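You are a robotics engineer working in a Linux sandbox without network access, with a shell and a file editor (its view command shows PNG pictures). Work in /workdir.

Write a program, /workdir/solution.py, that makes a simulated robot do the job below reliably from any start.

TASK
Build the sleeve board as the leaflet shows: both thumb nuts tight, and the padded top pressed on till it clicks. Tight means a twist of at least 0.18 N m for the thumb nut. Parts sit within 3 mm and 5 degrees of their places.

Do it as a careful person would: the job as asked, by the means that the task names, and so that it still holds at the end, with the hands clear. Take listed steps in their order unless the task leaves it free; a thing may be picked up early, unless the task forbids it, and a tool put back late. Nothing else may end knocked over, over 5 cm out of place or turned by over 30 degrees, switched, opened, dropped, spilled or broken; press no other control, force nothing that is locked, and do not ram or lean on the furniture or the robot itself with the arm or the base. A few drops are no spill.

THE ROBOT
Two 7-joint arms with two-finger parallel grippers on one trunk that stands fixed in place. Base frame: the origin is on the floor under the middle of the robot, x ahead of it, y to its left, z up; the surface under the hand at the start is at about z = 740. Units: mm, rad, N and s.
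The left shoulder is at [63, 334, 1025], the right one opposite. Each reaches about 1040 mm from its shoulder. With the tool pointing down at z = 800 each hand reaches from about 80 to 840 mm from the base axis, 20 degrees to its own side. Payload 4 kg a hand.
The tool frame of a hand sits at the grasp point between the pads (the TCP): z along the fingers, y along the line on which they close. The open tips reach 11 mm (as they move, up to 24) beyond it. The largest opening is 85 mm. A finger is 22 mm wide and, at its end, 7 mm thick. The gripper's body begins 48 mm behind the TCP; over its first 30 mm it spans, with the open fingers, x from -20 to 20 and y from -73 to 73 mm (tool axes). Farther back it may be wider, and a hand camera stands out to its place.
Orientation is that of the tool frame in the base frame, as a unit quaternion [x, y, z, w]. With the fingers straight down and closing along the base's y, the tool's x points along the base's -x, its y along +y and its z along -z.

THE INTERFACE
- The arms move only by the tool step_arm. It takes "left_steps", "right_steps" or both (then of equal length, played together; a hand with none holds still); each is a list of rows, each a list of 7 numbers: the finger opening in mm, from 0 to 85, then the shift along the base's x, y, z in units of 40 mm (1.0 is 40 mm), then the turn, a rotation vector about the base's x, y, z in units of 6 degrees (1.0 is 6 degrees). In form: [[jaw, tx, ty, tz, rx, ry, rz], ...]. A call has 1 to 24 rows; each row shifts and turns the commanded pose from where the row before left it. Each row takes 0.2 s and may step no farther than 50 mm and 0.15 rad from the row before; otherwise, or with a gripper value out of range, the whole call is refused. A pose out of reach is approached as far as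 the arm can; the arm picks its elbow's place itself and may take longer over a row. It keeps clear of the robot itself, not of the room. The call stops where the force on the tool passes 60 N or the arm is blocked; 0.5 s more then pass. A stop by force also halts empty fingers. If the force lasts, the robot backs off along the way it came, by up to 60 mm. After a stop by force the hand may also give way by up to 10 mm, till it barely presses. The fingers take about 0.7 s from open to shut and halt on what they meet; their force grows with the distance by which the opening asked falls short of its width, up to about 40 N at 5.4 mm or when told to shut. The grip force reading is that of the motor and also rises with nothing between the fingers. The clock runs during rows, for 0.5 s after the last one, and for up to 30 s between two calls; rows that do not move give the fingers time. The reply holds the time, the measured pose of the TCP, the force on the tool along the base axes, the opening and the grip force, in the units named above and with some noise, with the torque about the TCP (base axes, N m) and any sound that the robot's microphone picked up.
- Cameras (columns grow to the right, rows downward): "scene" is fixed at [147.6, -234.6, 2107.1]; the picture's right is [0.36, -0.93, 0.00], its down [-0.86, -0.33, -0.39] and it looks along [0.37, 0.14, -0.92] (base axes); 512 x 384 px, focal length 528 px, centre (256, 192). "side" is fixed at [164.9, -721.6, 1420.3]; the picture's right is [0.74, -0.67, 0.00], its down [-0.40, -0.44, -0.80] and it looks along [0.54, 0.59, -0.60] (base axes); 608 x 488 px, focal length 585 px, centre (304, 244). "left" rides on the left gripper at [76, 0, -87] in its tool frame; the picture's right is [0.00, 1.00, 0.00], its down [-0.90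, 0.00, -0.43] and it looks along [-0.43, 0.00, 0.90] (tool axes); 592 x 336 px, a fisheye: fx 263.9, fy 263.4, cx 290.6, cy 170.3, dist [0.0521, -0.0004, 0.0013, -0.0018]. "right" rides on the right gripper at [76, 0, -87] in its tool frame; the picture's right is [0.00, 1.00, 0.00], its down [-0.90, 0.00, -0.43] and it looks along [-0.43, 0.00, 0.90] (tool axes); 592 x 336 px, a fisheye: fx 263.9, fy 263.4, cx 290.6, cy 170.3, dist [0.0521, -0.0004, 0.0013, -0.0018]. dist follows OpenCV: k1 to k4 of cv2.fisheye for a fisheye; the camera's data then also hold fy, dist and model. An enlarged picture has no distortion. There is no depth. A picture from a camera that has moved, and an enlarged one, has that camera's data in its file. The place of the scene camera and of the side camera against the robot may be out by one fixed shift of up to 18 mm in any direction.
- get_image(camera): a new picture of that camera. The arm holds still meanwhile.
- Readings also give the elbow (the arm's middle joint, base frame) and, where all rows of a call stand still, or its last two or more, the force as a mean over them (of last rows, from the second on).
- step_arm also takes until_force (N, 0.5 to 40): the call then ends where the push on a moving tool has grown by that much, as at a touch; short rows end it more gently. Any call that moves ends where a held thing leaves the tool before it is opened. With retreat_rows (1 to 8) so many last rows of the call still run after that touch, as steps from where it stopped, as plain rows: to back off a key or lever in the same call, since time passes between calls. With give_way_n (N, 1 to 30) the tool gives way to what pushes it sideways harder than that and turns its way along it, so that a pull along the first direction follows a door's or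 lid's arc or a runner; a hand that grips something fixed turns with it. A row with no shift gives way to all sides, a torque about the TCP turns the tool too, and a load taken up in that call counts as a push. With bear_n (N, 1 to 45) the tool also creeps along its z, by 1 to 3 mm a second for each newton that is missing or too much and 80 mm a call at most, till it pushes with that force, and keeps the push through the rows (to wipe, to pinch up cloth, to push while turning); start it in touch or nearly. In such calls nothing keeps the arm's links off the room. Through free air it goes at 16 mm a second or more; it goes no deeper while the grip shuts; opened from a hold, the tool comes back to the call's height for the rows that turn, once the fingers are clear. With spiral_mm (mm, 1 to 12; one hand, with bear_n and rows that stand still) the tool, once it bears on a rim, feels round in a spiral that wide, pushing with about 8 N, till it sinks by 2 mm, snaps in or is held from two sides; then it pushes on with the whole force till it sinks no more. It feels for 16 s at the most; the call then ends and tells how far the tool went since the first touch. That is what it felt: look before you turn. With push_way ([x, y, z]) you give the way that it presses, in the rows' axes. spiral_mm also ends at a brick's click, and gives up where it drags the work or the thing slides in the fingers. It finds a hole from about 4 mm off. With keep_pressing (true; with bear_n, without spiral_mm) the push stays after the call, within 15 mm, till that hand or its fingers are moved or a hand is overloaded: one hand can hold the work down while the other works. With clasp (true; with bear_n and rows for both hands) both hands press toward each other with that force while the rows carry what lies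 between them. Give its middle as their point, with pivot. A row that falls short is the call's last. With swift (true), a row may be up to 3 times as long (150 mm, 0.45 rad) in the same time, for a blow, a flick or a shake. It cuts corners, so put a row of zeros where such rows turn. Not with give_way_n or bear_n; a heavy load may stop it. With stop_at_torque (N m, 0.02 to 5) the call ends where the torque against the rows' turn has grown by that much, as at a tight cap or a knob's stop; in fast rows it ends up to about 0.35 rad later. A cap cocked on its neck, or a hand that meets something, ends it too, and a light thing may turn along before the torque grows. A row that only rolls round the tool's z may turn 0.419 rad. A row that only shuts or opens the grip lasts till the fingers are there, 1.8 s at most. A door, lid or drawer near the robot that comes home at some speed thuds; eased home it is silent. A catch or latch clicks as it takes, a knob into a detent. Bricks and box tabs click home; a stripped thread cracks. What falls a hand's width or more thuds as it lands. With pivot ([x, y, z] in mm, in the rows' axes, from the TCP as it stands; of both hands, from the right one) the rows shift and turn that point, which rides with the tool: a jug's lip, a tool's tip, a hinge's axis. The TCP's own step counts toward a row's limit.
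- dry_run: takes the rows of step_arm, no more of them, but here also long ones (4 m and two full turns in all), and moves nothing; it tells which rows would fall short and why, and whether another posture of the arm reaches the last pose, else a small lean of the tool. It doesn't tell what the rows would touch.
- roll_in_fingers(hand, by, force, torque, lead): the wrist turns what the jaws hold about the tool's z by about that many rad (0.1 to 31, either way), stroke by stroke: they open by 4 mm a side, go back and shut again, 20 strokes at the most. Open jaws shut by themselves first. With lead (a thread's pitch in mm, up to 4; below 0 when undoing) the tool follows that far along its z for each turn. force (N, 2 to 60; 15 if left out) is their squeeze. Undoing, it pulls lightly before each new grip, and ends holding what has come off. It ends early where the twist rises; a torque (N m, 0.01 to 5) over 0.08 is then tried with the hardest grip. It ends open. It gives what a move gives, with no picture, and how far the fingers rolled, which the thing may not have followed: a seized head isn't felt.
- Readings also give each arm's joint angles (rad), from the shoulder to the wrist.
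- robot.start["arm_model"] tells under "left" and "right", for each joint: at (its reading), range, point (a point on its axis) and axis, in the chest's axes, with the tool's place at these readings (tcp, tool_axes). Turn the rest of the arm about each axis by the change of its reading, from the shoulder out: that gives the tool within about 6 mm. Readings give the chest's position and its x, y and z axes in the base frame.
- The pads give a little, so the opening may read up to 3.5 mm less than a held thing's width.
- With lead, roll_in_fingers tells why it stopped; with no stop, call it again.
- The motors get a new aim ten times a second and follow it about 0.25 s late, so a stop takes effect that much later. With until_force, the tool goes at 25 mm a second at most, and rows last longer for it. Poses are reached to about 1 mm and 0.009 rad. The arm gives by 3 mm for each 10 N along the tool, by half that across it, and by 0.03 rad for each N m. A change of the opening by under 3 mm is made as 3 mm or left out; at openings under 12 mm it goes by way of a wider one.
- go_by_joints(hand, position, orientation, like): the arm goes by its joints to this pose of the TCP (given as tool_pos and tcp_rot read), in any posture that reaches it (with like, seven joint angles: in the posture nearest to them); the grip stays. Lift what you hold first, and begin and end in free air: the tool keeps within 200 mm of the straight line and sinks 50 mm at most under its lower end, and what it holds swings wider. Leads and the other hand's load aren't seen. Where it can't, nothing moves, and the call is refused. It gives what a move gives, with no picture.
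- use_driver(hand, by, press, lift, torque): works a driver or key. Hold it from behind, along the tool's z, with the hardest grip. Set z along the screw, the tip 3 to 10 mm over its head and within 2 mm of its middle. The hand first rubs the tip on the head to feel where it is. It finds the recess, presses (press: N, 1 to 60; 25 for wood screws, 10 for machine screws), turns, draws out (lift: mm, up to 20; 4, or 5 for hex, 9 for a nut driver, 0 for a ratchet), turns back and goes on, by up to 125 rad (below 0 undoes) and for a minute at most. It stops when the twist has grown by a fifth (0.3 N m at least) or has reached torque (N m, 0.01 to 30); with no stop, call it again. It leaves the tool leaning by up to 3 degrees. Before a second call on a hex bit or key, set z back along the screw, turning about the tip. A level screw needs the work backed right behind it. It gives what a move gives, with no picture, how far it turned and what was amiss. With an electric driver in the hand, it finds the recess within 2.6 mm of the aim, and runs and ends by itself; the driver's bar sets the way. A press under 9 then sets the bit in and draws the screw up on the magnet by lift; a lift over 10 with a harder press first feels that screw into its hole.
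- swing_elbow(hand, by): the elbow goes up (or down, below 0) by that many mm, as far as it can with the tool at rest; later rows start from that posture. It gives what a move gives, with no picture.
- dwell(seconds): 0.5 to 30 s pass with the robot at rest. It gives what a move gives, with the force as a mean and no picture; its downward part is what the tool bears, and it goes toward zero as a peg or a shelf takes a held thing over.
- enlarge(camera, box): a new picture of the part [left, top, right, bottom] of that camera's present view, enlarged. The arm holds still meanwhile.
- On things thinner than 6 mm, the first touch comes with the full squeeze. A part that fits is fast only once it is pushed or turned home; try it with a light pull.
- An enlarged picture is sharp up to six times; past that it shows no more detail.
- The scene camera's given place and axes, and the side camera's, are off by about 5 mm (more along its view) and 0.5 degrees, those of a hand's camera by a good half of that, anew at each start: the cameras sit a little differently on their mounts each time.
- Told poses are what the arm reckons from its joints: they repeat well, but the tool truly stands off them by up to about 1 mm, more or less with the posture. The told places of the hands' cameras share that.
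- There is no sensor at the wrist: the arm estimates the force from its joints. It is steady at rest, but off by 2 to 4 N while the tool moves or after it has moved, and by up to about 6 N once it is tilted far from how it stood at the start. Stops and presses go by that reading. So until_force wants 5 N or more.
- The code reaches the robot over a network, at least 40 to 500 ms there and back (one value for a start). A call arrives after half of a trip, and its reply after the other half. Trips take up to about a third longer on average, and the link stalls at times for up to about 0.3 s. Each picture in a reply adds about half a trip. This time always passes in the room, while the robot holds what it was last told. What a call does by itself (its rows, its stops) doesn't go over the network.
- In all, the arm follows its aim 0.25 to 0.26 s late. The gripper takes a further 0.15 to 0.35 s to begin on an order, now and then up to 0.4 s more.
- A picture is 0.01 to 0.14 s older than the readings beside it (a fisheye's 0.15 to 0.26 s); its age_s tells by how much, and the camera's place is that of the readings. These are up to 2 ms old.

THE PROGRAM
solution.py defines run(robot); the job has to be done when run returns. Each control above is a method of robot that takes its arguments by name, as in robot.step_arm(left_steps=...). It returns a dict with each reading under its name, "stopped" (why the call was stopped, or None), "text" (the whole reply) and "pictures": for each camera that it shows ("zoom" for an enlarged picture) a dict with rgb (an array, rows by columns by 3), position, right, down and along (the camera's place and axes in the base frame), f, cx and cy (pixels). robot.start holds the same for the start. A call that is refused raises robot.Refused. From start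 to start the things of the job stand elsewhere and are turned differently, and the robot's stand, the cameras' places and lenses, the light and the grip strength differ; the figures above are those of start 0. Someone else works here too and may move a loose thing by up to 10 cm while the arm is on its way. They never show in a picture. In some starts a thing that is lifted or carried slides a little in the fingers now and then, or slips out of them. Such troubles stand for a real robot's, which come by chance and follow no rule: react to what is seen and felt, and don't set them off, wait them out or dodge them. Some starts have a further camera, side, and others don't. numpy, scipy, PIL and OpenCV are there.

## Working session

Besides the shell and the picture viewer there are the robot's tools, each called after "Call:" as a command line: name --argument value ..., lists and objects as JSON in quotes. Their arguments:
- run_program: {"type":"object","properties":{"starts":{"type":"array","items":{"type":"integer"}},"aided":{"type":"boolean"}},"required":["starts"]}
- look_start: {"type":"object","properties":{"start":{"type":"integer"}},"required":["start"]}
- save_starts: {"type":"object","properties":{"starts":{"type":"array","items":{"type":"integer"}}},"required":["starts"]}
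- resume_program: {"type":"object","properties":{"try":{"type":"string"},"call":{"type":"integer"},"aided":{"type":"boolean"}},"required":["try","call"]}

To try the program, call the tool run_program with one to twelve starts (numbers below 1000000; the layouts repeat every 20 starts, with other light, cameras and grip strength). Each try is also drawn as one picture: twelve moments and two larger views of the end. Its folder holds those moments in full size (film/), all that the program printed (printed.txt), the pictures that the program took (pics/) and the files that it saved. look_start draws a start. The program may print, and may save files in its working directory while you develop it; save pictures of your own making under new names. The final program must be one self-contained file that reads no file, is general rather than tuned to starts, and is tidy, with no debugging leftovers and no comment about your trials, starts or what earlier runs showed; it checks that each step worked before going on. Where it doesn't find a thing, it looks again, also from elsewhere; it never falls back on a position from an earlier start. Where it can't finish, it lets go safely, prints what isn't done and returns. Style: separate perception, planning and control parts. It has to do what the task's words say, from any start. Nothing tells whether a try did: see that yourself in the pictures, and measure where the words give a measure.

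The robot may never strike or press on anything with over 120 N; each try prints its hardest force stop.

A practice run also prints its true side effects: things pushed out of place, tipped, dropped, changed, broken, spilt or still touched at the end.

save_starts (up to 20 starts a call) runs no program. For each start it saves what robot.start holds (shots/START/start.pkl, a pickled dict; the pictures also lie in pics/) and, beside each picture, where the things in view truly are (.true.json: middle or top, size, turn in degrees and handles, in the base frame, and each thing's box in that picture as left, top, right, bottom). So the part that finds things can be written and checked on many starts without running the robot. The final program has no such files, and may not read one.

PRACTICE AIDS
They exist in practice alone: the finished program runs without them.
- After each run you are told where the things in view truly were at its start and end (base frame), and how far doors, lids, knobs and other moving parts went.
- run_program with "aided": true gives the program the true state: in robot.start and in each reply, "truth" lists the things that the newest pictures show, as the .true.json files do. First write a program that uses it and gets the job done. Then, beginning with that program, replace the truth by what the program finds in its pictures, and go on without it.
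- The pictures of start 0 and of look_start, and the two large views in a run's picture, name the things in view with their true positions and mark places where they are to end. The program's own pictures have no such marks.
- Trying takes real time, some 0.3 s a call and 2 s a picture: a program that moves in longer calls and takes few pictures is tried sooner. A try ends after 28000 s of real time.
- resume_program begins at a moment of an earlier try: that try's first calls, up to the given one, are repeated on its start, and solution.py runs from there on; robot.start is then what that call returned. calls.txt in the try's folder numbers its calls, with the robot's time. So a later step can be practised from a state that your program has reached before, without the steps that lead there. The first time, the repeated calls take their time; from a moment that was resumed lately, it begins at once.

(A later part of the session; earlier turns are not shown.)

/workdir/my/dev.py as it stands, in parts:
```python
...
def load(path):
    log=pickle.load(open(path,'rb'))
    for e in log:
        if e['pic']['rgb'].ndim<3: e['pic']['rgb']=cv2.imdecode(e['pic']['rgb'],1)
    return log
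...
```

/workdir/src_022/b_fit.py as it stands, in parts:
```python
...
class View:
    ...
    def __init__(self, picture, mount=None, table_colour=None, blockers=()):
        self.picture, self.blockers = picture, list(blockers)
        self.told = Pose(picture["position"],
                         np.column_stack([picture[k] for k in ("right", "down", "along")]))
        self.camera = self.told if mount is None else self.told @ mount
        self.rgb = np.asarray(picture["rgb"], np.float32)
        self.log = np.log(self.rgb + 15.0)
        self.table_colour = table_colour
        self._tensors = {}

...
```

View /workdir/runs/023_start1514/film.png

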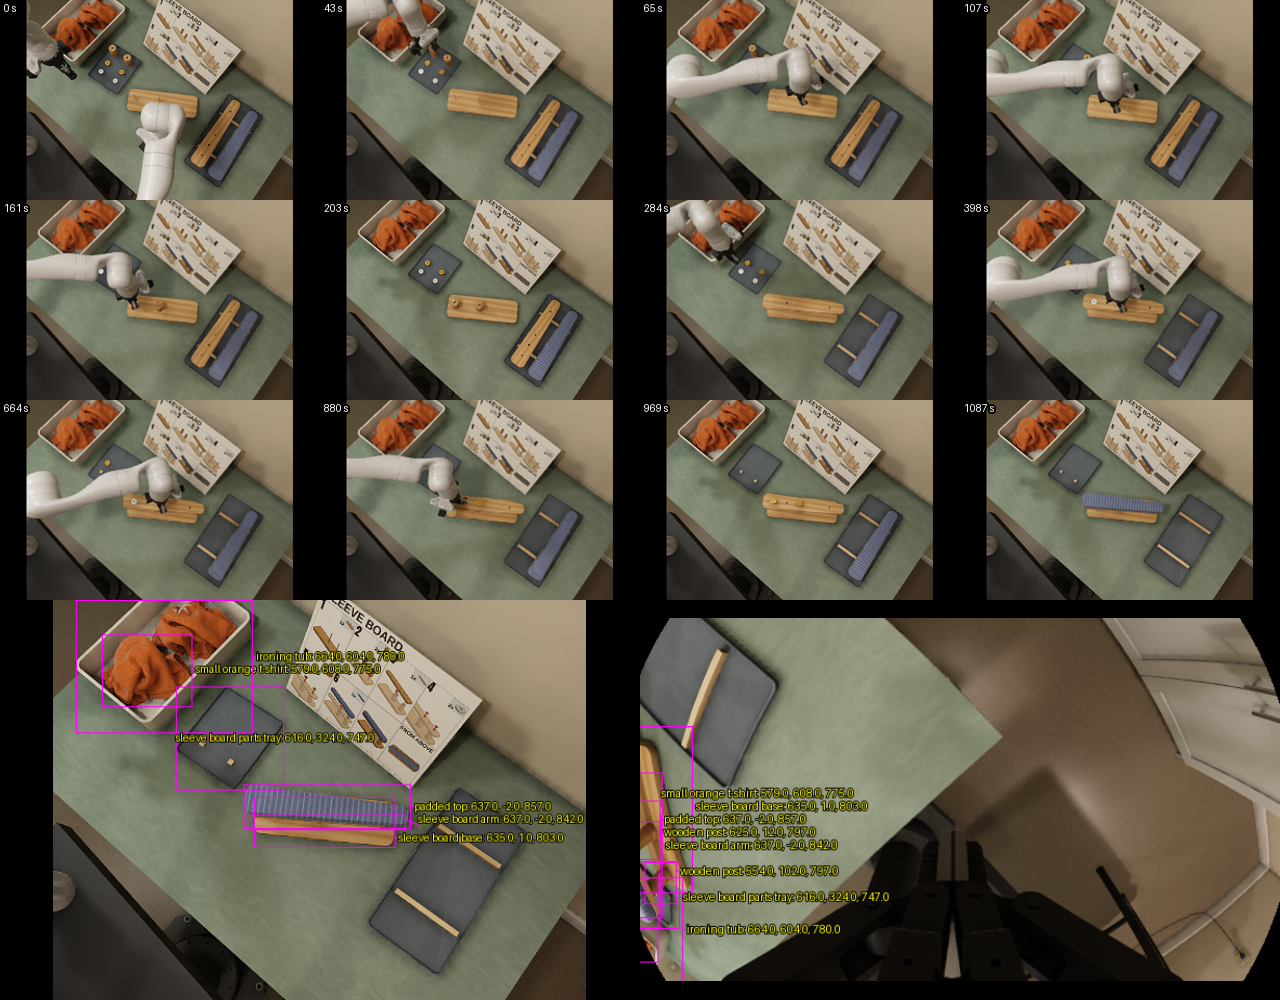

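Call:
run_program --starts '[31600,47221,58342,69463,70584,81705,92826,103947,215068,326189]'

```text
start 31600: the program ran to its end; ended at 1026 s after 311 calls; force stops 0; side effects: none; picture: runs/024_start31600/film.png
truly, at the start (base frame, mm): sleeve board base middle [578.0, -11.0, 803.0], turned 166.0 degrees; sleeve board arm middle [701.0, -332.0, 767.0], turned 179.0 degrees; wooden post middle [697.0, 288.0, 783.0], turned -87.0 degrees; washer middle [580.0, 282.0, 755.0], turned -87.0 degrees; wooden post middle [701.0, 198.0, 783.0], turned -87.0 degrees; washer middle [584.0, 192.0, 755.0], turned -87.0 degrees; thumb nut middle [635.0, 285.0, 752.0], turned -87.0 degrees; thumb nut middle [639.0, 195.0, 752.0], turned -87.0 degrees; padded top middle [700.0, -426.0, 768.0], turned 179.0 degrees; sleeve board parts tray middle [637.0, 240.0, 747.0], turned -87.0 degrees; small orange t-shirt middle [619.0, 546.0, 775.0], its own corners (two of the hem, then the upper outer ends) [[536.0, 533.0, 747.0], [604.0, 549.0, 745.0], [661.0, 440.0, 745.0], [563.0, 621.0, 745.0]], the middle of its top edge [695.0, 517.0, 749.0], 20% lying open
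truly, at the end (base frame, mm): sleeve board base middle [578.0, -10.0, 803.0], turned 166.0 degrees; sleeve board arm middle [580.0, -12.0, 842.0], turned 166.0 degrees; wooden post middle [452.0, 20.0, 797.0], turned -116.0 degrees; washer middle [564.0, -8.0, 850.0], turned -111.0 degrees; wooden post middle [564.0, -7.0, 797.0], turned -110.0 degrees; washer middle [452.0, 21.0, 850.0], turned -114.0 degrees; thumb nut middle [564.0, -7.0, 858.0], turned -139.0 degrees; thumb nut middle [452.0, 20.0, 858.0], turned -130.0 degrees; padded top middle [580.0, -12.0, 857.0], turned 166.0 degrees; small orange t-shirt middle [619.0, 546.0, 775.0], its own corners (two of the hem, then the upper outer ends) [[536.0, 533.0, 747.0], [604.0, 549.0, 745.0], [661.0, 440.0, 745.0], [563.0, 621.0, 745.0]], the middle of its top edge [695.0, 517.0, 749.0], 20% lying open; ironing tub middle [703.0, 532.0, 780.0], turned -91.0 degrees
the post on the outer bolt: the post slipped out of the fingers
The sleeve board is built.

start 47221: the program ran to its end; ended at 1079 s after 305 calls; force stops 0; side effects: none; picture: runs/024_start47221/film.png
truly, at the start (base frame, mm): sleeve board base middle [580.0, -24.0, 803.0], turned -63.0 degrees; sleeve board arm middle [753.0, -346.0, 767.0], turned 175.0 degrees; wooden post middle [772.0, 324.0, 783.0], turned -87.0 degrees; washer middle [655.0, 318.0, 755.0], turned -87.0 degrees; wooden post middle [776.0, 234.0, 783.0], turned -87.0 degrees; washer middle [659.0, 228.0, 755.0], turned -87.0 degrees; thumb nut middle [710.0, 321.0, 752.0], turned -87.0 degrees; thumb nut middle [714.0, 231.0, 752.0], turned -87.0 degrees; padded top middle [745.0, -439.0, 768.0], turned 175.0 degrees; sleeve board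 parts tray middle [712.0, 276.0, 747.0], turned -87.0 degrees; small orange t-shirt middle [690.0, 544.0, 775.0], its own corners (two of the hem, then the upper outer ends) [[607.0, 531.0, 747.0], [675.0, 548.0, 745.0], [732.0, 438.0, 745.0], [634.0, 619.0, 745.0]], the middle of its top edge [766.0, 515.0, 749.0], 20% lying open; ironing tub middle [774.0, 530.0, 780.0], turned -92.0 degrees; sleeve board tray middle [747.0, -392.0, 750.0], turned -95.0 degrees; small orange t-shirt middle [862.0, 526.0, 775.0], its own corners (two of the hem, then the upper outer ends) [[832.0, 518.0, 746.0], [859.0, 508.0, 745.0], [924.0, 439.0, 745.0], [851.0, 626.0, 746.0]], the middle of its top edge [906.0, 554.0, 746.0], 20% lying open
truly, at the end (base frame, mm): sleeve board base middle [524.0, -7.0, 803.0], turned -68.0 degrees; sleeve board arm middle [523.0, -5.0, 842.0], turned -69.0 degrees; wooden post middle [572.0, -128.0, 797.0], turned -125.0 degrees; washer middle [529.0, -22.0, 850.0], turned -121.0 degrees; wooden post middle [529.0, -22.0, 797.0], turned -162.0 degrees; washer middle [572.0, -129.0, 850.0], turned -117.0 degrees; thumb nut middle [571.0, -128.0, 858.0], turned -156.0 degrees; thumb nut middle [529.0, -21.0, 858.0], turned -142.0 degrees; padded top middle [523.0, -5.0, 857.0], turned -69.0 degrees; small orange t-shirt middle [690.0, 544.0, 775.0], its own corners (two of the hem, then the upper outer ends) [[607.0, 531.0, 747.0], [675.0, 548.0, 745.0], [732.0, 438.0, 745.0], [634.0, 619.0, 745.0]], the middle of its top edge [766.0, 515.0, 749.0], 20% lying open
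The sleeve board is built.

start 58342: the program ran to its end; ended at 1125 s after 324 calls; force stops 0; side effects: none; picture: runs/024_start58342/film.png
truly, at the start (base frame, mm): sleeve board base middle [579.0, 71.0, 803.0], turned 173.0 degrees; sleeve board arm middle [750.0, -165.0, 767.0], turned -179.0 degrees; wooden post middle [673.0, 488.0, 783.0], turned -85.0 degrees; washer middle [556.0, 479.0, 755.0], turned -85.0 degrees; wooden post middle [680.0, 398.0, 783.0], turned -85.0 degrees; washer middle [563.0, 389.0, 755.0], turned -85.0 degrees; thumb nut middle [611.0, 483.0, 752.0], turned -85.0 degrees; thumb nut middle [618.0, 393.0, 752.0], turned -85.0 degrees; padded top middle [752.0, -259.0, 768.0], turned -179.0 degrees; sleeve board parts tray middle [614.0, 438.0, 747.0], turned -85.0 degrees; small orange t-shirt middle [579.0, 727.0, 775.0], its own corners (two of the hem, then the upper outer ends) [[498.0, 703.0, 747.0], [564.0, 728.0, 745.0], [635.0, 628.0, 745.0], [514.0, 794.0, 745.0]], the middle of its top edge [658.0, 708.0, 749.0], 20% lying open; ironing tub middle [664.0, 724.0, 780.0], turned -84.0 degrees
truly, at the end (base frame, mm): sleeve board base middle [579.0, 71.0, 803.0], turned 172.0 degrees; sleeve board arm middle [582.0, 70.0, 842.0], turned 172.0 degrees; wooden post middle [564.0, 73.0, 797.0], turned -132.0 degrees; washer middle [564.0, 72.0, 850.0], turned -132.0 degrees; wooden post middle [451.0, 88.0, 797.0], turned -124.0 degrees; washer middle [450.0, 88.0, 850.0], turned -126.0 degrees; thumb nut middle [564.0, 73.0, 858.0], turned -152.0 degrees; thumb nut middle [450.0, 88.0, 858.0], turned -149.0 degrees; padded top middle [582.0, 70.0, 857.0], turned 172.0 degrees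; small orange t-shirt middle [579.0, 727.0, 775.0], its own corners (two of the hem, then the upper outer ends) [[498.0, 703.0, 747.0], [564.0, 728.0, 745.0], [635.0, 628.0, 745.0], [514.0, 794.0, 745.0]], the middle of its top edge [658.0, 708.0, 749.0], 20% lying open; sleeve board parts tray middle [614.0, 438.0, 747.0], turned -85.0 degrees; ironing tub middle [664.0, 724.0, 780.0], turned -84.0 degrees
the post on the middle bolt: the post slipped out of the fingers
the padded top: the padded top slipped out of the fingers
The sleeve board is built.

start 69463: the program ran to its end; ended at 990 s after 291 calls; force stops 0; side effects: none; picture: runs/024_start69463/film.png
truly, at the start (base frame, mm): sleeve board base middle [585.0, -83.0, 803.0], turned -169.0 degrees; sleeve board arm middle [749.0, -298.0, 767.0], turned 176.0 degrees; wooden post middle [744.0, 350.0, 783.0], turned -80.0 degrees; washer middle [629.0, 329.0, 755.0], turned -80.0 degrees; wooden post middle [760.0, 261.0, 783.0], turned -80.0 degrees; washer middle [645.0, 240.0, 755.0], turned -80.0 degrees; thumb nut middle [683.0, 339.0, 752.0], turned -80.0 degrees; thumb nut middle [699.0, 250.0, 752.0], turned -80.0 degrees; padded top middle [743.0, -392.0, 768.0], turned 176.0 degrees; sleeve board parts tray middle [691.0, 294.0, 747.0], turned -80.0 degrees; sleeve board tray middle [744.0, -345.0, 750.0], turned -94.0 degrees
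truly, at the end (base frame, mm): sleeve board base middle [585.0, -83.0, 803.0], turned -169.0 degrees; sleeve board arm middle [588.0, -83.0, 842.0], turned -170.0 degrees; wooden post middle [457.0, -107.0, 797.0], turned -128.0 degrees; washer middle [570.0, -86.0, 850.0], turned -114.0 degrees; wooden post middle [571.0, -86.0, 797.0], turned -113.0 degrees; washer middle [458.0, -107.0, 850.0], turned -123.0 degrees; thumb nut middle [570.0, -86.0, 858.0], turned -142.0 degrees; thumb nut middle [457.0, -107.0, 858.0], turned -141.0 degrees; padded top middle [588.0, -83.0, 857.0], turned -170.0 degrees; small orange t-shirt middle [684.0, 592.0, 775.0], its own corners (two of the hem, then the upper outer ends) [[601.0, 578.0, 747.0], [670.0, 595.0, 745.0], [727.0, 486.0, 745.0], [628.0, 667.0, 745.0]], the middle of its top edge [760.0, 563.0, 749.0], 20% lying open
The sleeve board is built.

start 70584: the program ran to its end; ended at 1411 s after 573 calls; force stops 0; side effects: sb post0 on the floor; picture: runs/024_start70584/film.png
truly, at the start (base frame, mm): sleeve board base middle [591.0, -71.0, 803.0], turned 44.0 degrees; sleeve board arm middle [782.0, -327.0, 767.0], turned -176.0 degrees; wooden post middle [723.0, 299.0, 783.0], turned -99.0 degrees; washer middle [607.0, 318.0, 755.0], turned -99.0 degrees; wooden post middle [708.0, 210.0, 783.0], turned -99.0 degrees; washer middle [593.0, 229.0, 755.0], turned -99.0 degrees; thumb nut middle [662.0, 309.0, 752.0], turned -99.0 degrees; thumb nut middle [647.0, 220.0, 752.0], turned -99.0 degrees; padded top middle [789.0, -420.0, 768.0], turned -176.0 degrees; sleeve board parts tray middle [654.0, 264.0, 747.0], turned -99.0 degrees; small orange t-shirt middle [634.0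, 566.0, 775.0], its own corners (two of the hem, then the upper outer ends) [[552.0, 547.0, 747.0], [619.0, 568.0, 745.0], [684.0, 464.0, 745.0], [573.0, 636.0, 745.0]], the middle of its top edge [712.0, 543.0, 749.0], 20% lying open; ironing tub middle [718.0, 558.0, 780.0], turned -87.0 degrees
truly, at the end (base frame, mm): sleeve board base middle [579.0, -69.0, 803.0], turned 48.0 degrees; sleeve board arm middle [782.0, -327.0, 767.0], turned -176.0 degrees; wooden post middle [191.0, -30.0, 17.0], turned 97.0 degrees; washer middle [607.0, 318.0, 755.0], turned -99.0 degrees; wooden post middle [589.0, -58.0, 797.0], turned -125.0 degrees; washer middle [593.0, 229.0, 755.0], turned -99.0 degrees; thumb nut middle [662.0, 309.0, 752.0], turned -99.0 degrees; thumb nut middle [647.0, 220.0, 752.0], turned -99.0 degrees; padded top middle [789.0, -420.0, 768.0], turned -176.0 degrees; small orange t-shirt middle [634.0, 566.0, 775.0], its own corners (two of the hem, then the upper outer ends) [[552.0, 547.0, 747.0], [619.0, 568.0, 745.0], [684.0, 464.0, 745.0], [573.0, 636.0, 745.0]], the middle of its top edge [712.0, 543.0, 749.0], 20% lying open; ironing tub middle [718.0, 558.0, 780.0], turned -87.0 degrees
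the post on the outer bolt: the post slipped out of the fingers
the post on the outer bolt: no loose post is in sight
the post on the outer bolt: no loose post is in sight
the post on the outer bolt: no loose post is in sight
the post on the outer bolt: no loose post is in sight
the post on the outer bolt: no loose post is in sight
the post on the outer bolt: no loose post is in sight
the post on the outer bolt: no loose post is in sight
the post on the outer bolt: no loose post is in sight
the post on the outer bolt: no loose post is in sight
the post on the outer bolt: no loose post is in sight
the post on the outer bolt: no loose post is in sight
Not done: the post on the outer bolt; setting up the right camera; the arm; pushing the arm down; the washer on the middle bolt; the washer on the outer bolt; the nut on the middle bolt; tightening the nut on the middle bolt; the nut on the outer bolt; tightening the nut on the outer bolt; the padded top; pressing the top home.

start 81705: the program ran to its end; ended at 1039 s after 312 calls; force stops 0; side effects: none; picture: runs/024_start81705/film.png
truly, at the start (base frame, mm): sleeve board base middle [573.0, 51.0, 803.0], turned -16.0 degrees; sleeve board arm middle [794.0, -268.0, 767.0], turned -175.0 degrees; wooden post middle [716.0, 352.0, 783.0], turned -92.0 degrees; washer middle [599.0, 356.0, 755.0], turned -92.0 degrees; wooden post middle [713.0, 262.0, 783.0], turned -92.0 degrees; washer middle [596.0, 266.0, 755.0], turned -92.0 degrees; thumb nut middle [654.0, 354.0, 752.0], turned -92.0 degrees; thumb nut middle [651.0, 264.0, 752.0], turned -92.0 degrees; padded top middle [802.0, -361.0, 768.0], turned -175.0 degrees; sleeve board parts tray middle [653.0, 309.0, 747.0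], turned -92.0 degrees; sleeve board tray middle [795.0, -315.0, 750.0], turned -85.0 degrees
truly, at the end (base frame, mm): sleeve board base middle [545.0, 70.0, 803.0], turned -15.0 degrees; sleeve board arm middle [543.0, 70.0, 842.0], turned -14.0 degrees; wooden post middle [671.0, 36.0, 797.0], turned -121.0 degrees; washer middle [559.0, 65.0, 850.0], turned -124.0 degrees; wooden post middle [560.0, 66.0, 797.0], turned -114.0 degrees; washer middle [670.0, 36.0, 850.0], turned -109.0 degrees; thumb nut middle [560.0, 66.0, 858.0], turned -149.0 degrees; thumb nut middle [671.0, 37.0, 858.0], turned -139.0 degrees; padded top middle [543.0, 70.0, 857.0], turned -14.0 degrees; small orange t-shirt middle [656.0, 623.0, 775.0], its own corners (two of the hem, then the upper outer ends) [[573.0, 607.0, 747.0], [641.0, 626.0, 745.0], [702.0, 519.0, 745.0], [598.0, 696.0, 745.0]], the middle of its top edge [733.0, 596.0, 749.0], 20% lying open
The sleeve board is built.

start 92826: the program ran to its end; ended at 1041 s after 314 calls; force stops 0; side effects: none; picture: runs/024_start92826/film.png
truly, at the start (base frame, mm): sleeve board base middle [553.0, -12.0, 803.0], turned -25.0 degrees; sleeve board arm middle [739.0, -295.0, 767.0], turned 175.0 degrees; wooden post middle [710.0, 358.0, 783.0], turned -106.0 degrees; washer middle [598.0, 391.0, 755.0], turned -106.0 degrees; wooden post middle [685.0, 271.0, 783.0], turned -106.0 degrees; washer middle [573.0, 304.0, 755.0], turned -106.0 degrees; thumb nut middle [651.0, 375.0, 752.0], turned -106.0 degrees; thumb nut middle [625.0, 289.0, 752.0], turned -106.0 degrees; padded top middle [731.0, -389.0, 768.0], turned 175.0 degrees; sleeve board parts tray middle [638.0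, 332.0, 747.0], turned -106.0 degrees
truly, at the end (base frame, mm): sleeve board base middle [507.0, 7.0, 803.0], turned -22.0 degrees; sleeve board arm middle [506.0, 8.0, 842.0], turned -22.0 degrees; wooden post middle [628.0, -41.0, 797.0], turned -140.0 degrees; washer middle [521.0, 1.0, 850.0], turned -141.0 degrees; wooden post middle [521.0, 2.0, 797.0], turned -137.0 degrees; washer middle [628.0, -42.0, 850.0], turned -139.0 degrees; thumb nut middle [521.0, 1.0, 858.0], turned -168.0 degrees; thumb nut middle [628.0, -41.0, 858.0], turned -172.0 degrees; padded top middle [506.0, 8.0, 857.0], turned -22.0 degrees; small orange t-shirt middle [632.0, 610.0, 775.0], its own corners (two of the hem, then the upper outer ends) [[550.0, 595.0, 747.0], [618.0, 613.0, 745.0], [678.0, 506.0, 745.0], [575.0, 684.0, 745.0]], the middle of its top edge [709.0, 583.0, 749.0], 20% lying open; ironing tub middle [716.0, 598.0, 780.0], turned -90.0 degrees; sleeve board parts tray middle [638.0, 332.0, 747.0], turned -106.0 degrees
The sleeve board is built.

start 103947: the program ran to its end; ended at 1034 s after 297 calls; force stops 0; side effects: none; picture: runs/024_start103947/film.png
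truly, at the start (base frame, mm): sleeve board base middle [568.0, 85.0, 803.0], turned -152.0 degrees; sleeve board arm middle [780.0, -190.0, 767.0], turned -165.0 degrees; wooden post middle [632.0, 445.0, 783.0], turned -84.0 degrees; washer middle [516.0, 432.0, 755.0], turned -84.0 degrees; wooden post middle [642.0, 355.0, 783.0], turned -84.0 degrees; washer middle [526.0, 343.0, 755.0], turned -84.0 degrees; thumb nut middle [571.0, 438.0, 752.0], turned -84.0 degrees; thumb nut middle [581.0, 349.0, 752.0], turned -84.0 degrees; padded top middle [803.0, -281.0, 768.0], turned -165.0 degrees; sleeve board parts tray middle [576.0, 393.0, 747.0], turned -84.0 degrees
truly, at the end (base frame, mm): sleeve board base middle [567.0, 86.0, 803.0], turned -152.0 degrees; sleeve board arm middle [569.0, 86.0, 842.0], turned -153.0 degrees; wooden post middle [555.0, 79.0, 797.0], turned -123.0 degrees; washer middle [555.0, 79.0, 850.0], turned -128.0 degrees; wooden post middle [452.0, 25.0, 797.0], turned -125.0 degrees; washer middle [452.0, 25.0, 850.0], turned -121.0 degrees; thumb nut middle [452.0, 25.0, 858.0], turned -159.0 degrees; thumb nut middle [554.0, 79.0, 858.0], turned -136.0 degrees; padded top middle [569.0, 86.0, 857.0], turned -153.0 degrees; small orange t-shirt middle [547.0, 687.0, 775.0], its own corners (two of the hem, then the upper outer ends) [[466.0, 662.0, 747.0], [532.0, 688.0, 745.0], [604.0, 589.0, 745.0], [481.0, 753.0, 745.0]], the middle of its top edge [626.0, 669.0, 749.0], 20% lying open; sleeve board parts tray middle [576.0, 393.0, 747.0], turned -84.0 degrees; ironing tub middle [632.0, 685.0, 780.0], turned -83.0 degrees
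The sleeve board is built.

start 215068: the program ran to its end; ended at 1056 s after 320 calls; force stops 0; side effects: none; picture: runs/024_start215068/film.png
truly, at the start (base frame, mm): sleeve board base middle [644.0, -27.0, 803.0], turned 89.0 degrees; sleeve board arm middle [729.0, -306.0, 767.0], turned -178.0 degrees; wooden post middle [727.0, 363.0, 783.0], turned -87.0 degrees; washer middle [610.0, 358.0, 755.0], turned -87.0 degrees; wooden post middle [731.0, 273.0, 783.0], turned -87.0 degrees; washer middle [614.0, 268.0, 755.0], turned -87.0 degrees; thumb nut middle [665.0, 360.0, 752.0], turned -87.0 degrees; thumb nut middle [669.0, 270.0, 752.0], turned -87.0 degrees; padded top middle [732.0, -400.0, 768.0], turned -178.0 degrees; sleeve board parts tray middle [667.0, 315.0, 747.0], turned -87.0 degrees; small orange t-shirt middle [649.0, 579.0, 775.0], its own corners (two of the hem, then the upper outer ends) [[566.0, 561.0, 747.0], [634.0, 581.0, 745.0], [697.0, 476.0, 745.0], [589.0, 651.0, 745.0]], the middle of its top edge [726.0, 554.0, 749.0], 20% lying open
truly, at the end (base frame, mm): sleeve board base middle [645.0, -26.0, 803.0], turned 89.0 degrees; sleeve board arm middle [645.0, -28.0, 842.0], turned 89.0 degrees; wooden post middle [647.0, 104.0, 797.0], turned -112.0 degrees; washer middle [646.0, -11.0, 850.0], turned -135.0 degrees; wooden post middle [646.0, -11.0, 797.0], turned -113.0 degrees; washer middle [647.0, 104.0, 850.0], turned -96.0 degrees; thumb nut middle [645.0, -11.0, 858.0], turned -154.0 degrees; thumb nut middle [647.0, 104.0, 858.0], turned -135.0 degrees; padded top middle [645.0, -28.0, 857.0], turned 89.0 degrees; small orange t-shirt middle [649.0, 579.0, 775.0], its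 own corners (two of the hem, then the upper outer ends) [[566.0, 561.0, 747.0], [634.0, 581.0, 745.0], [697.0, 476.0, 745.0], [589.0, 651.0, 745.0]], the middle of its top edge [726.0, 554.0, 749.0], 20% lying open
the nut on the middle bolt: the thumb nut has been moved
The sleeve board is built.

start 326189: the program ran to its end; ended at 964 s after 291 calls; force stops 0; side effects: none; picture: runs/024_start326189/film.png
truly, at the start (base frame, mm): sleeve board base middle [534.0, 12.0, 803.0], turned 67.0 degrees; sleeve board arm middle [653.0, -305.0, 767.0], turned 172.0 degrees; wooden post middle [700.0, 366.0, 783.0], turned -94.0 degrees; washer middle [583.0, 375.0, 755.0], turned -94.0 degrees; wooden post middle [693.0, 276.0, 783.0], turned -94.0 degrees; washer middle [576.0, 285.0, 755.0], turned -94.0 degrees; thumb nut middle [638.0, 370.0, 752.0], turned -94.0 degrees; thumb nut middle [631.0, 281.0, 752.0], turned -94.0 degrees; padded top middle [640.0, -398.0, 768.0], turned 172.0 degrees; sleeve board tray middle [644.0, -351.0, 750.0], turned -98.0 degrees; sleeve board parts tray middle [634.0, 326.0, 747.0], turned -94.0 degrees; sleeve board leaflet middle [877.0, 18.0, 873.0], turned -96.0 degrees
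truly, at the end (base frame, mm): sleeve board base middle [534.0, 12.0, 803.0], turned 67.0 degrees; sleeve board arm middle [533.0, 11.0, 842.0], turned 66.0 degrees; wooden post middle [586.0, 132.0, 797.0], turned -119.0 degrees; washer middle [540.0, 26.0, 850.0], turned -137.0 degrees; wooden post middle [541.0, 26.0, 797.0], turned -122.0 degrees; washer middle [586.0, 132.0, 850.0], turned -110.0 degrees; thumb nut middle [586.0, 132.0, 858.0], turned -144.0 degrees; thumb nut middle [540.0, 26.0, 858.0], turned -145.0 degrees; padded top middle [533.0, 11.0, 857.0], turned 66.0 degrees; small orange t-shirt middle [640.0, 587.0, 775.0], its own corners (two of the hem, then the upper outer ends) [[556.0, 576.0, 747.0], [625.0, 590.0, 745.0], [680.0, 480.0, 745.0], [586.0, 663.0, 745.0]], the middle of its top edge [715.0, 556.0, 749.0], 20% lying open; sleeve board tray middle [644.0, -351.0, 750.0], turned -98.0 degrees; ironing tub middle [723.0, 570.0, 780.0], turned -93.0 degrees; sleeve board parts tray middle [634.0, 326.0, 747.0], turned -94.0 degrees
The sleeve board is built.
```

```bash
cd /workdir; cd runs/024_start70584; ls film; sed -n 50,100p calls.txt | tr '\n' ';'; ls pics | grep png | sed -n 15,45p | tr '\n' ' '
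```

```text
00_0s.png
01_49s.png
02_87s.png
03_160s.png
04_257s.png
05_381s.png
06_564s.png
07_694s.png
08_841s.png
09_1056s.png
10_1184s.png
11_1411s.png
50 118.7 s step_arm;51 120.1 s step_arm;52 125.8 s step_arm;53 129.7 s step_arm;54 130.0 s enlarge;55 131.8 s step_arm;56 133.7 s step_arm;57 135.1 s step_arm;58 135.5 s enlarge;59 139.6 s step_arm;60 140.1 s enlarge;61 142.7 s step_arm;62 148.0 s step_arm;63 148.3 s enlarge;64 150.9 s step_arm;65 153.2 s step_arm;66 156.4 s step_arm;67 156.8 s enlarge;68 158.3 s step_arm;69 159.8 s step_arm;70 160.1 s enlarge;71 165.7 s step_arm;72 166.1 s get_image;73 172.6 s step_arm;74 172.9 s get_image;75 173.8 s enlarge;76 174.7 s enlarge;77 177.4 s step_arm;78 177.7 s enlarge;79 183.3 s step_arm;80 183.7 s enlarge;81 189.6 s step_arm;82 190.0 s enlarge;83 196.6 s step_arm;84 197.0 s enlarge;85 199.9 s step_arm;86 200.3 s enlarge;87 205.0 s step_arm;88 205.3 s enlarge;89 211.2 s step_arm;90 211.6 s enlarge;91 215.9 s step_arm;92 216.2 s enlarge;93 220.6 s step_arm;94 220.9 s enlarge;95 227.6 s step_arm;96 228.0 s enlarge;97 230.8 s step_arm;98 231.2 s enlarge;99 236.8 s step_arm;100 237.1 s enlarge;032_zoom.png 035_scene.png 038_zoom.png 049_scene.png 052_left.png 053_zoom.png 054_zoom.png 057_zoom.png 061_zoom.png 066_zoom.png 073_zoom.png 078_zoom.png 080_zoom.png 084_zoom.png 089_zoom.png 093_zoom.png 095_scene.png 097_left.png 098_zoom.png 099_zoom.png 102_zoom.png 104_zoom.png 107_zoom.png 109_zoom.png 112_zoom.png 114_zoom.png 117_zoom.png 119_zoom.png 121_zoom.png 124_zoom.png 126_zoom.png 
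```

View /workdir/runs/024_start70584/film.png

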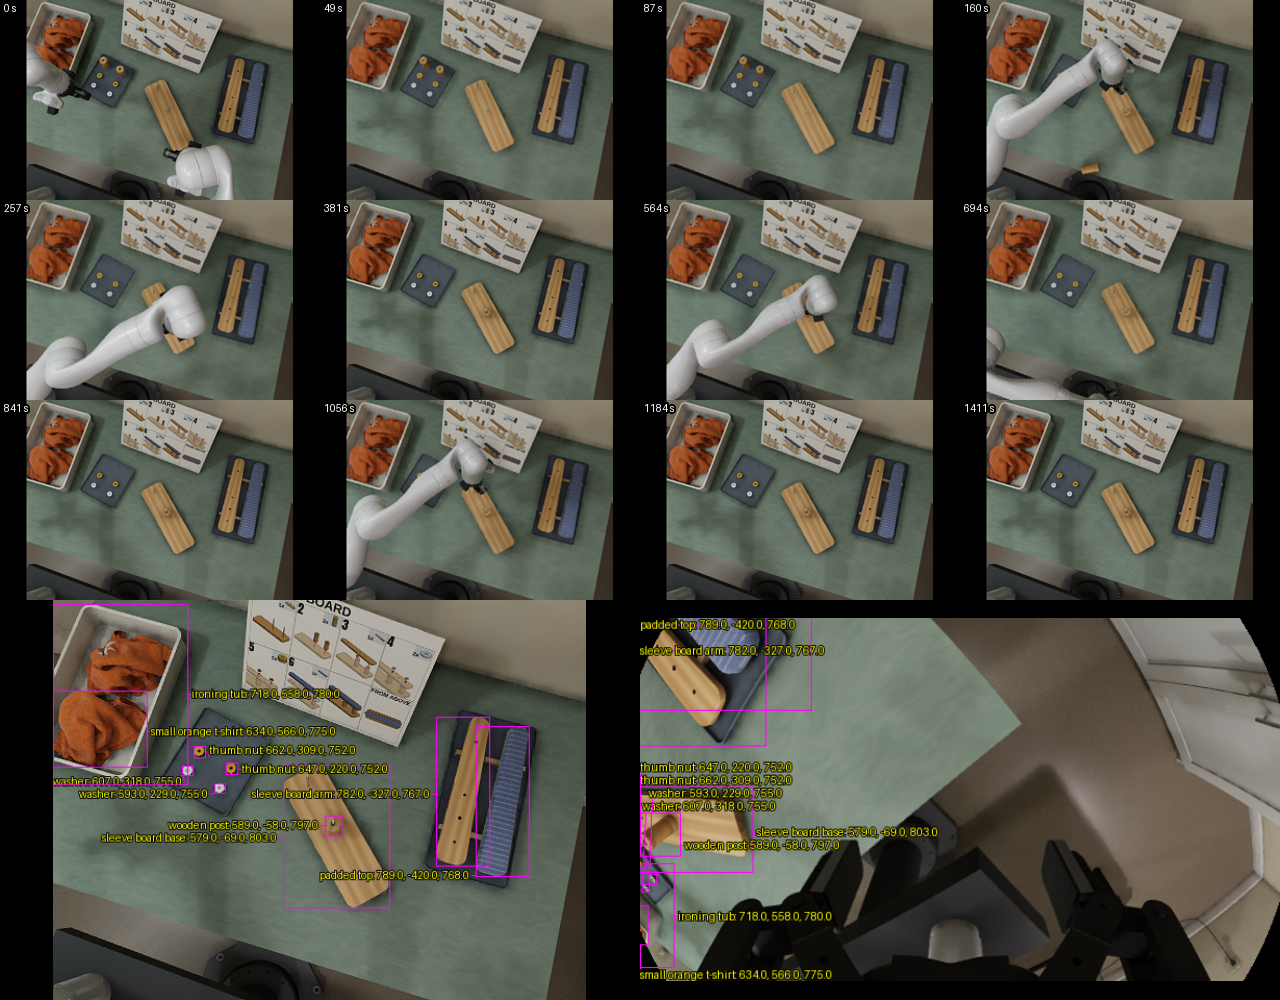

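```bash
cd /workdir/runs/024_start70584 && sed -n 36,50p calls.txt | tr '\n' ';'; python3 - <<'EOF'
import cv2,numpy as np,json
ims=[]
for n in ['073_zoom','078_zoom','080_zoom','084_zoom','089_zoom','093_zoom','095_scene']:
    im=cv2.imread(f'pics/{n}.png'); j=json.load(open(f'pics/{n}.json')); print(n,np.round(j['position']))
    s=300/max(im.shape[:2]); im=cv2.resize(im,None,fx=s,fy=s); c=np.zeros((300,300,3),np.uint8); c[:im.shape[0],:im.shape[1]]=im[:300,:300]; cv2.putText(c,n,(3,14),0,0.5,(0,0,255)); ims.append(c)
im=cv2.imread('film/03_160s.png'); s=300/max(im.shape[:2]); im=cv2.resize(im,None,fx=s,fy=s); c=np.zeros((300,300,3),np.uint8); c[:im.shape[0],:im.shape[1]]=im; ims.append(c)
cv2.imwrite('/workdir/my/a.png',np.vstack([np.hstack(ims[:4]),np.hstack(ims[4:])]))
EOF
```

```text
36 93.3 s step_arm;37 93.6 s get_image;38 94.5 s enlarge;39 95.3 s enlarge;40 98.8 s step_arm;41 99.2 s enlarge;42 101.7 s step_arm;43 107.0 s step_arm;44 107.4 s enlarge;45 109.4 s step_arm;46 111.6 s step_arm;47 115.1 s step_arm;48 115.4 s enlarge;49 117.2 s step_arm;50 118.7 s step_arm;073_zoom [ 650. -104.  914.]
078_zoom [ 650. -103. 1000.]
080_zoom [ 798.  294. 1000.]
084_zoom [798. 295. 902.]
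089_zoom [ 711.    5. 1034.]
093_zoom [733.  -6. 999.]
095_scene [ 436.  -87. 1854.]
```

View /workdir/my/a.png

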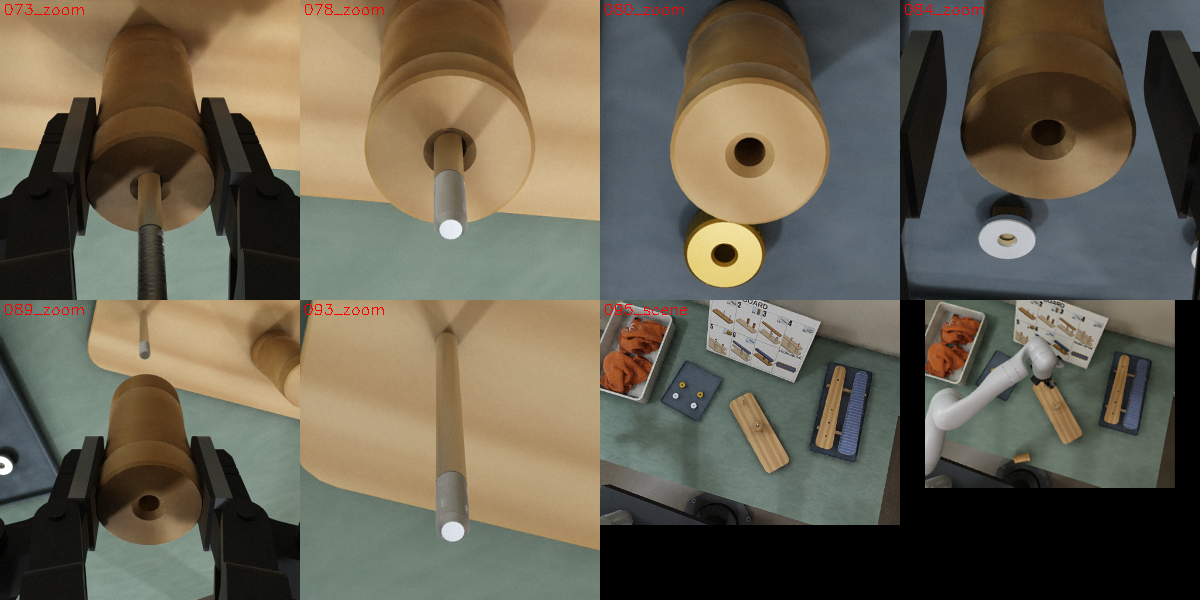

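```bash
cd /workdir && for r in runs/023_* runs/024_*; do cmp -s solution.py $r/solution.py && echo -n "same " || echo -n "DIFF "; done; echo; grep -l "The sleeve board is built" runs/02[34]_*/printed.txt | wc -l; grep -c . /dev/null; grep "slipped\|moved\|not tight" runs/02[34]_*/printed.txt; python3 -c "import ast;ast.parse(open('solution.py').read());print('parses')"
```

```text
same same same same same same same same same same same same same same same same same same same same 
19
0
runs/023_start1510/printed.txt:the post on the middle bolt: the post slipped out of the fingers
runs/023_start1513/printed.txt:the post on the middle bolt: the post slipped out of the fingers
runs/023_start1514/printed.txt:the padded top: the padded top slipped out of the fingers
runs/024_start215068/printed.txt:the nut on the middle bolt: the thumb nut has been moved
runs/024_start31600/printed.txt:the post on the outer bolt: the post slipped out of the fingers
runs/024_start58342/printed.txt:the post on the middle bolt: the post slipped out of the fingers
runs/024_start58342/printed.txt:the padded top: the padded top slipped out of the fingers
runs/024_start70584/printed.txt:the post on the outer bolt: the post slipped out of the fingers
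parses
```

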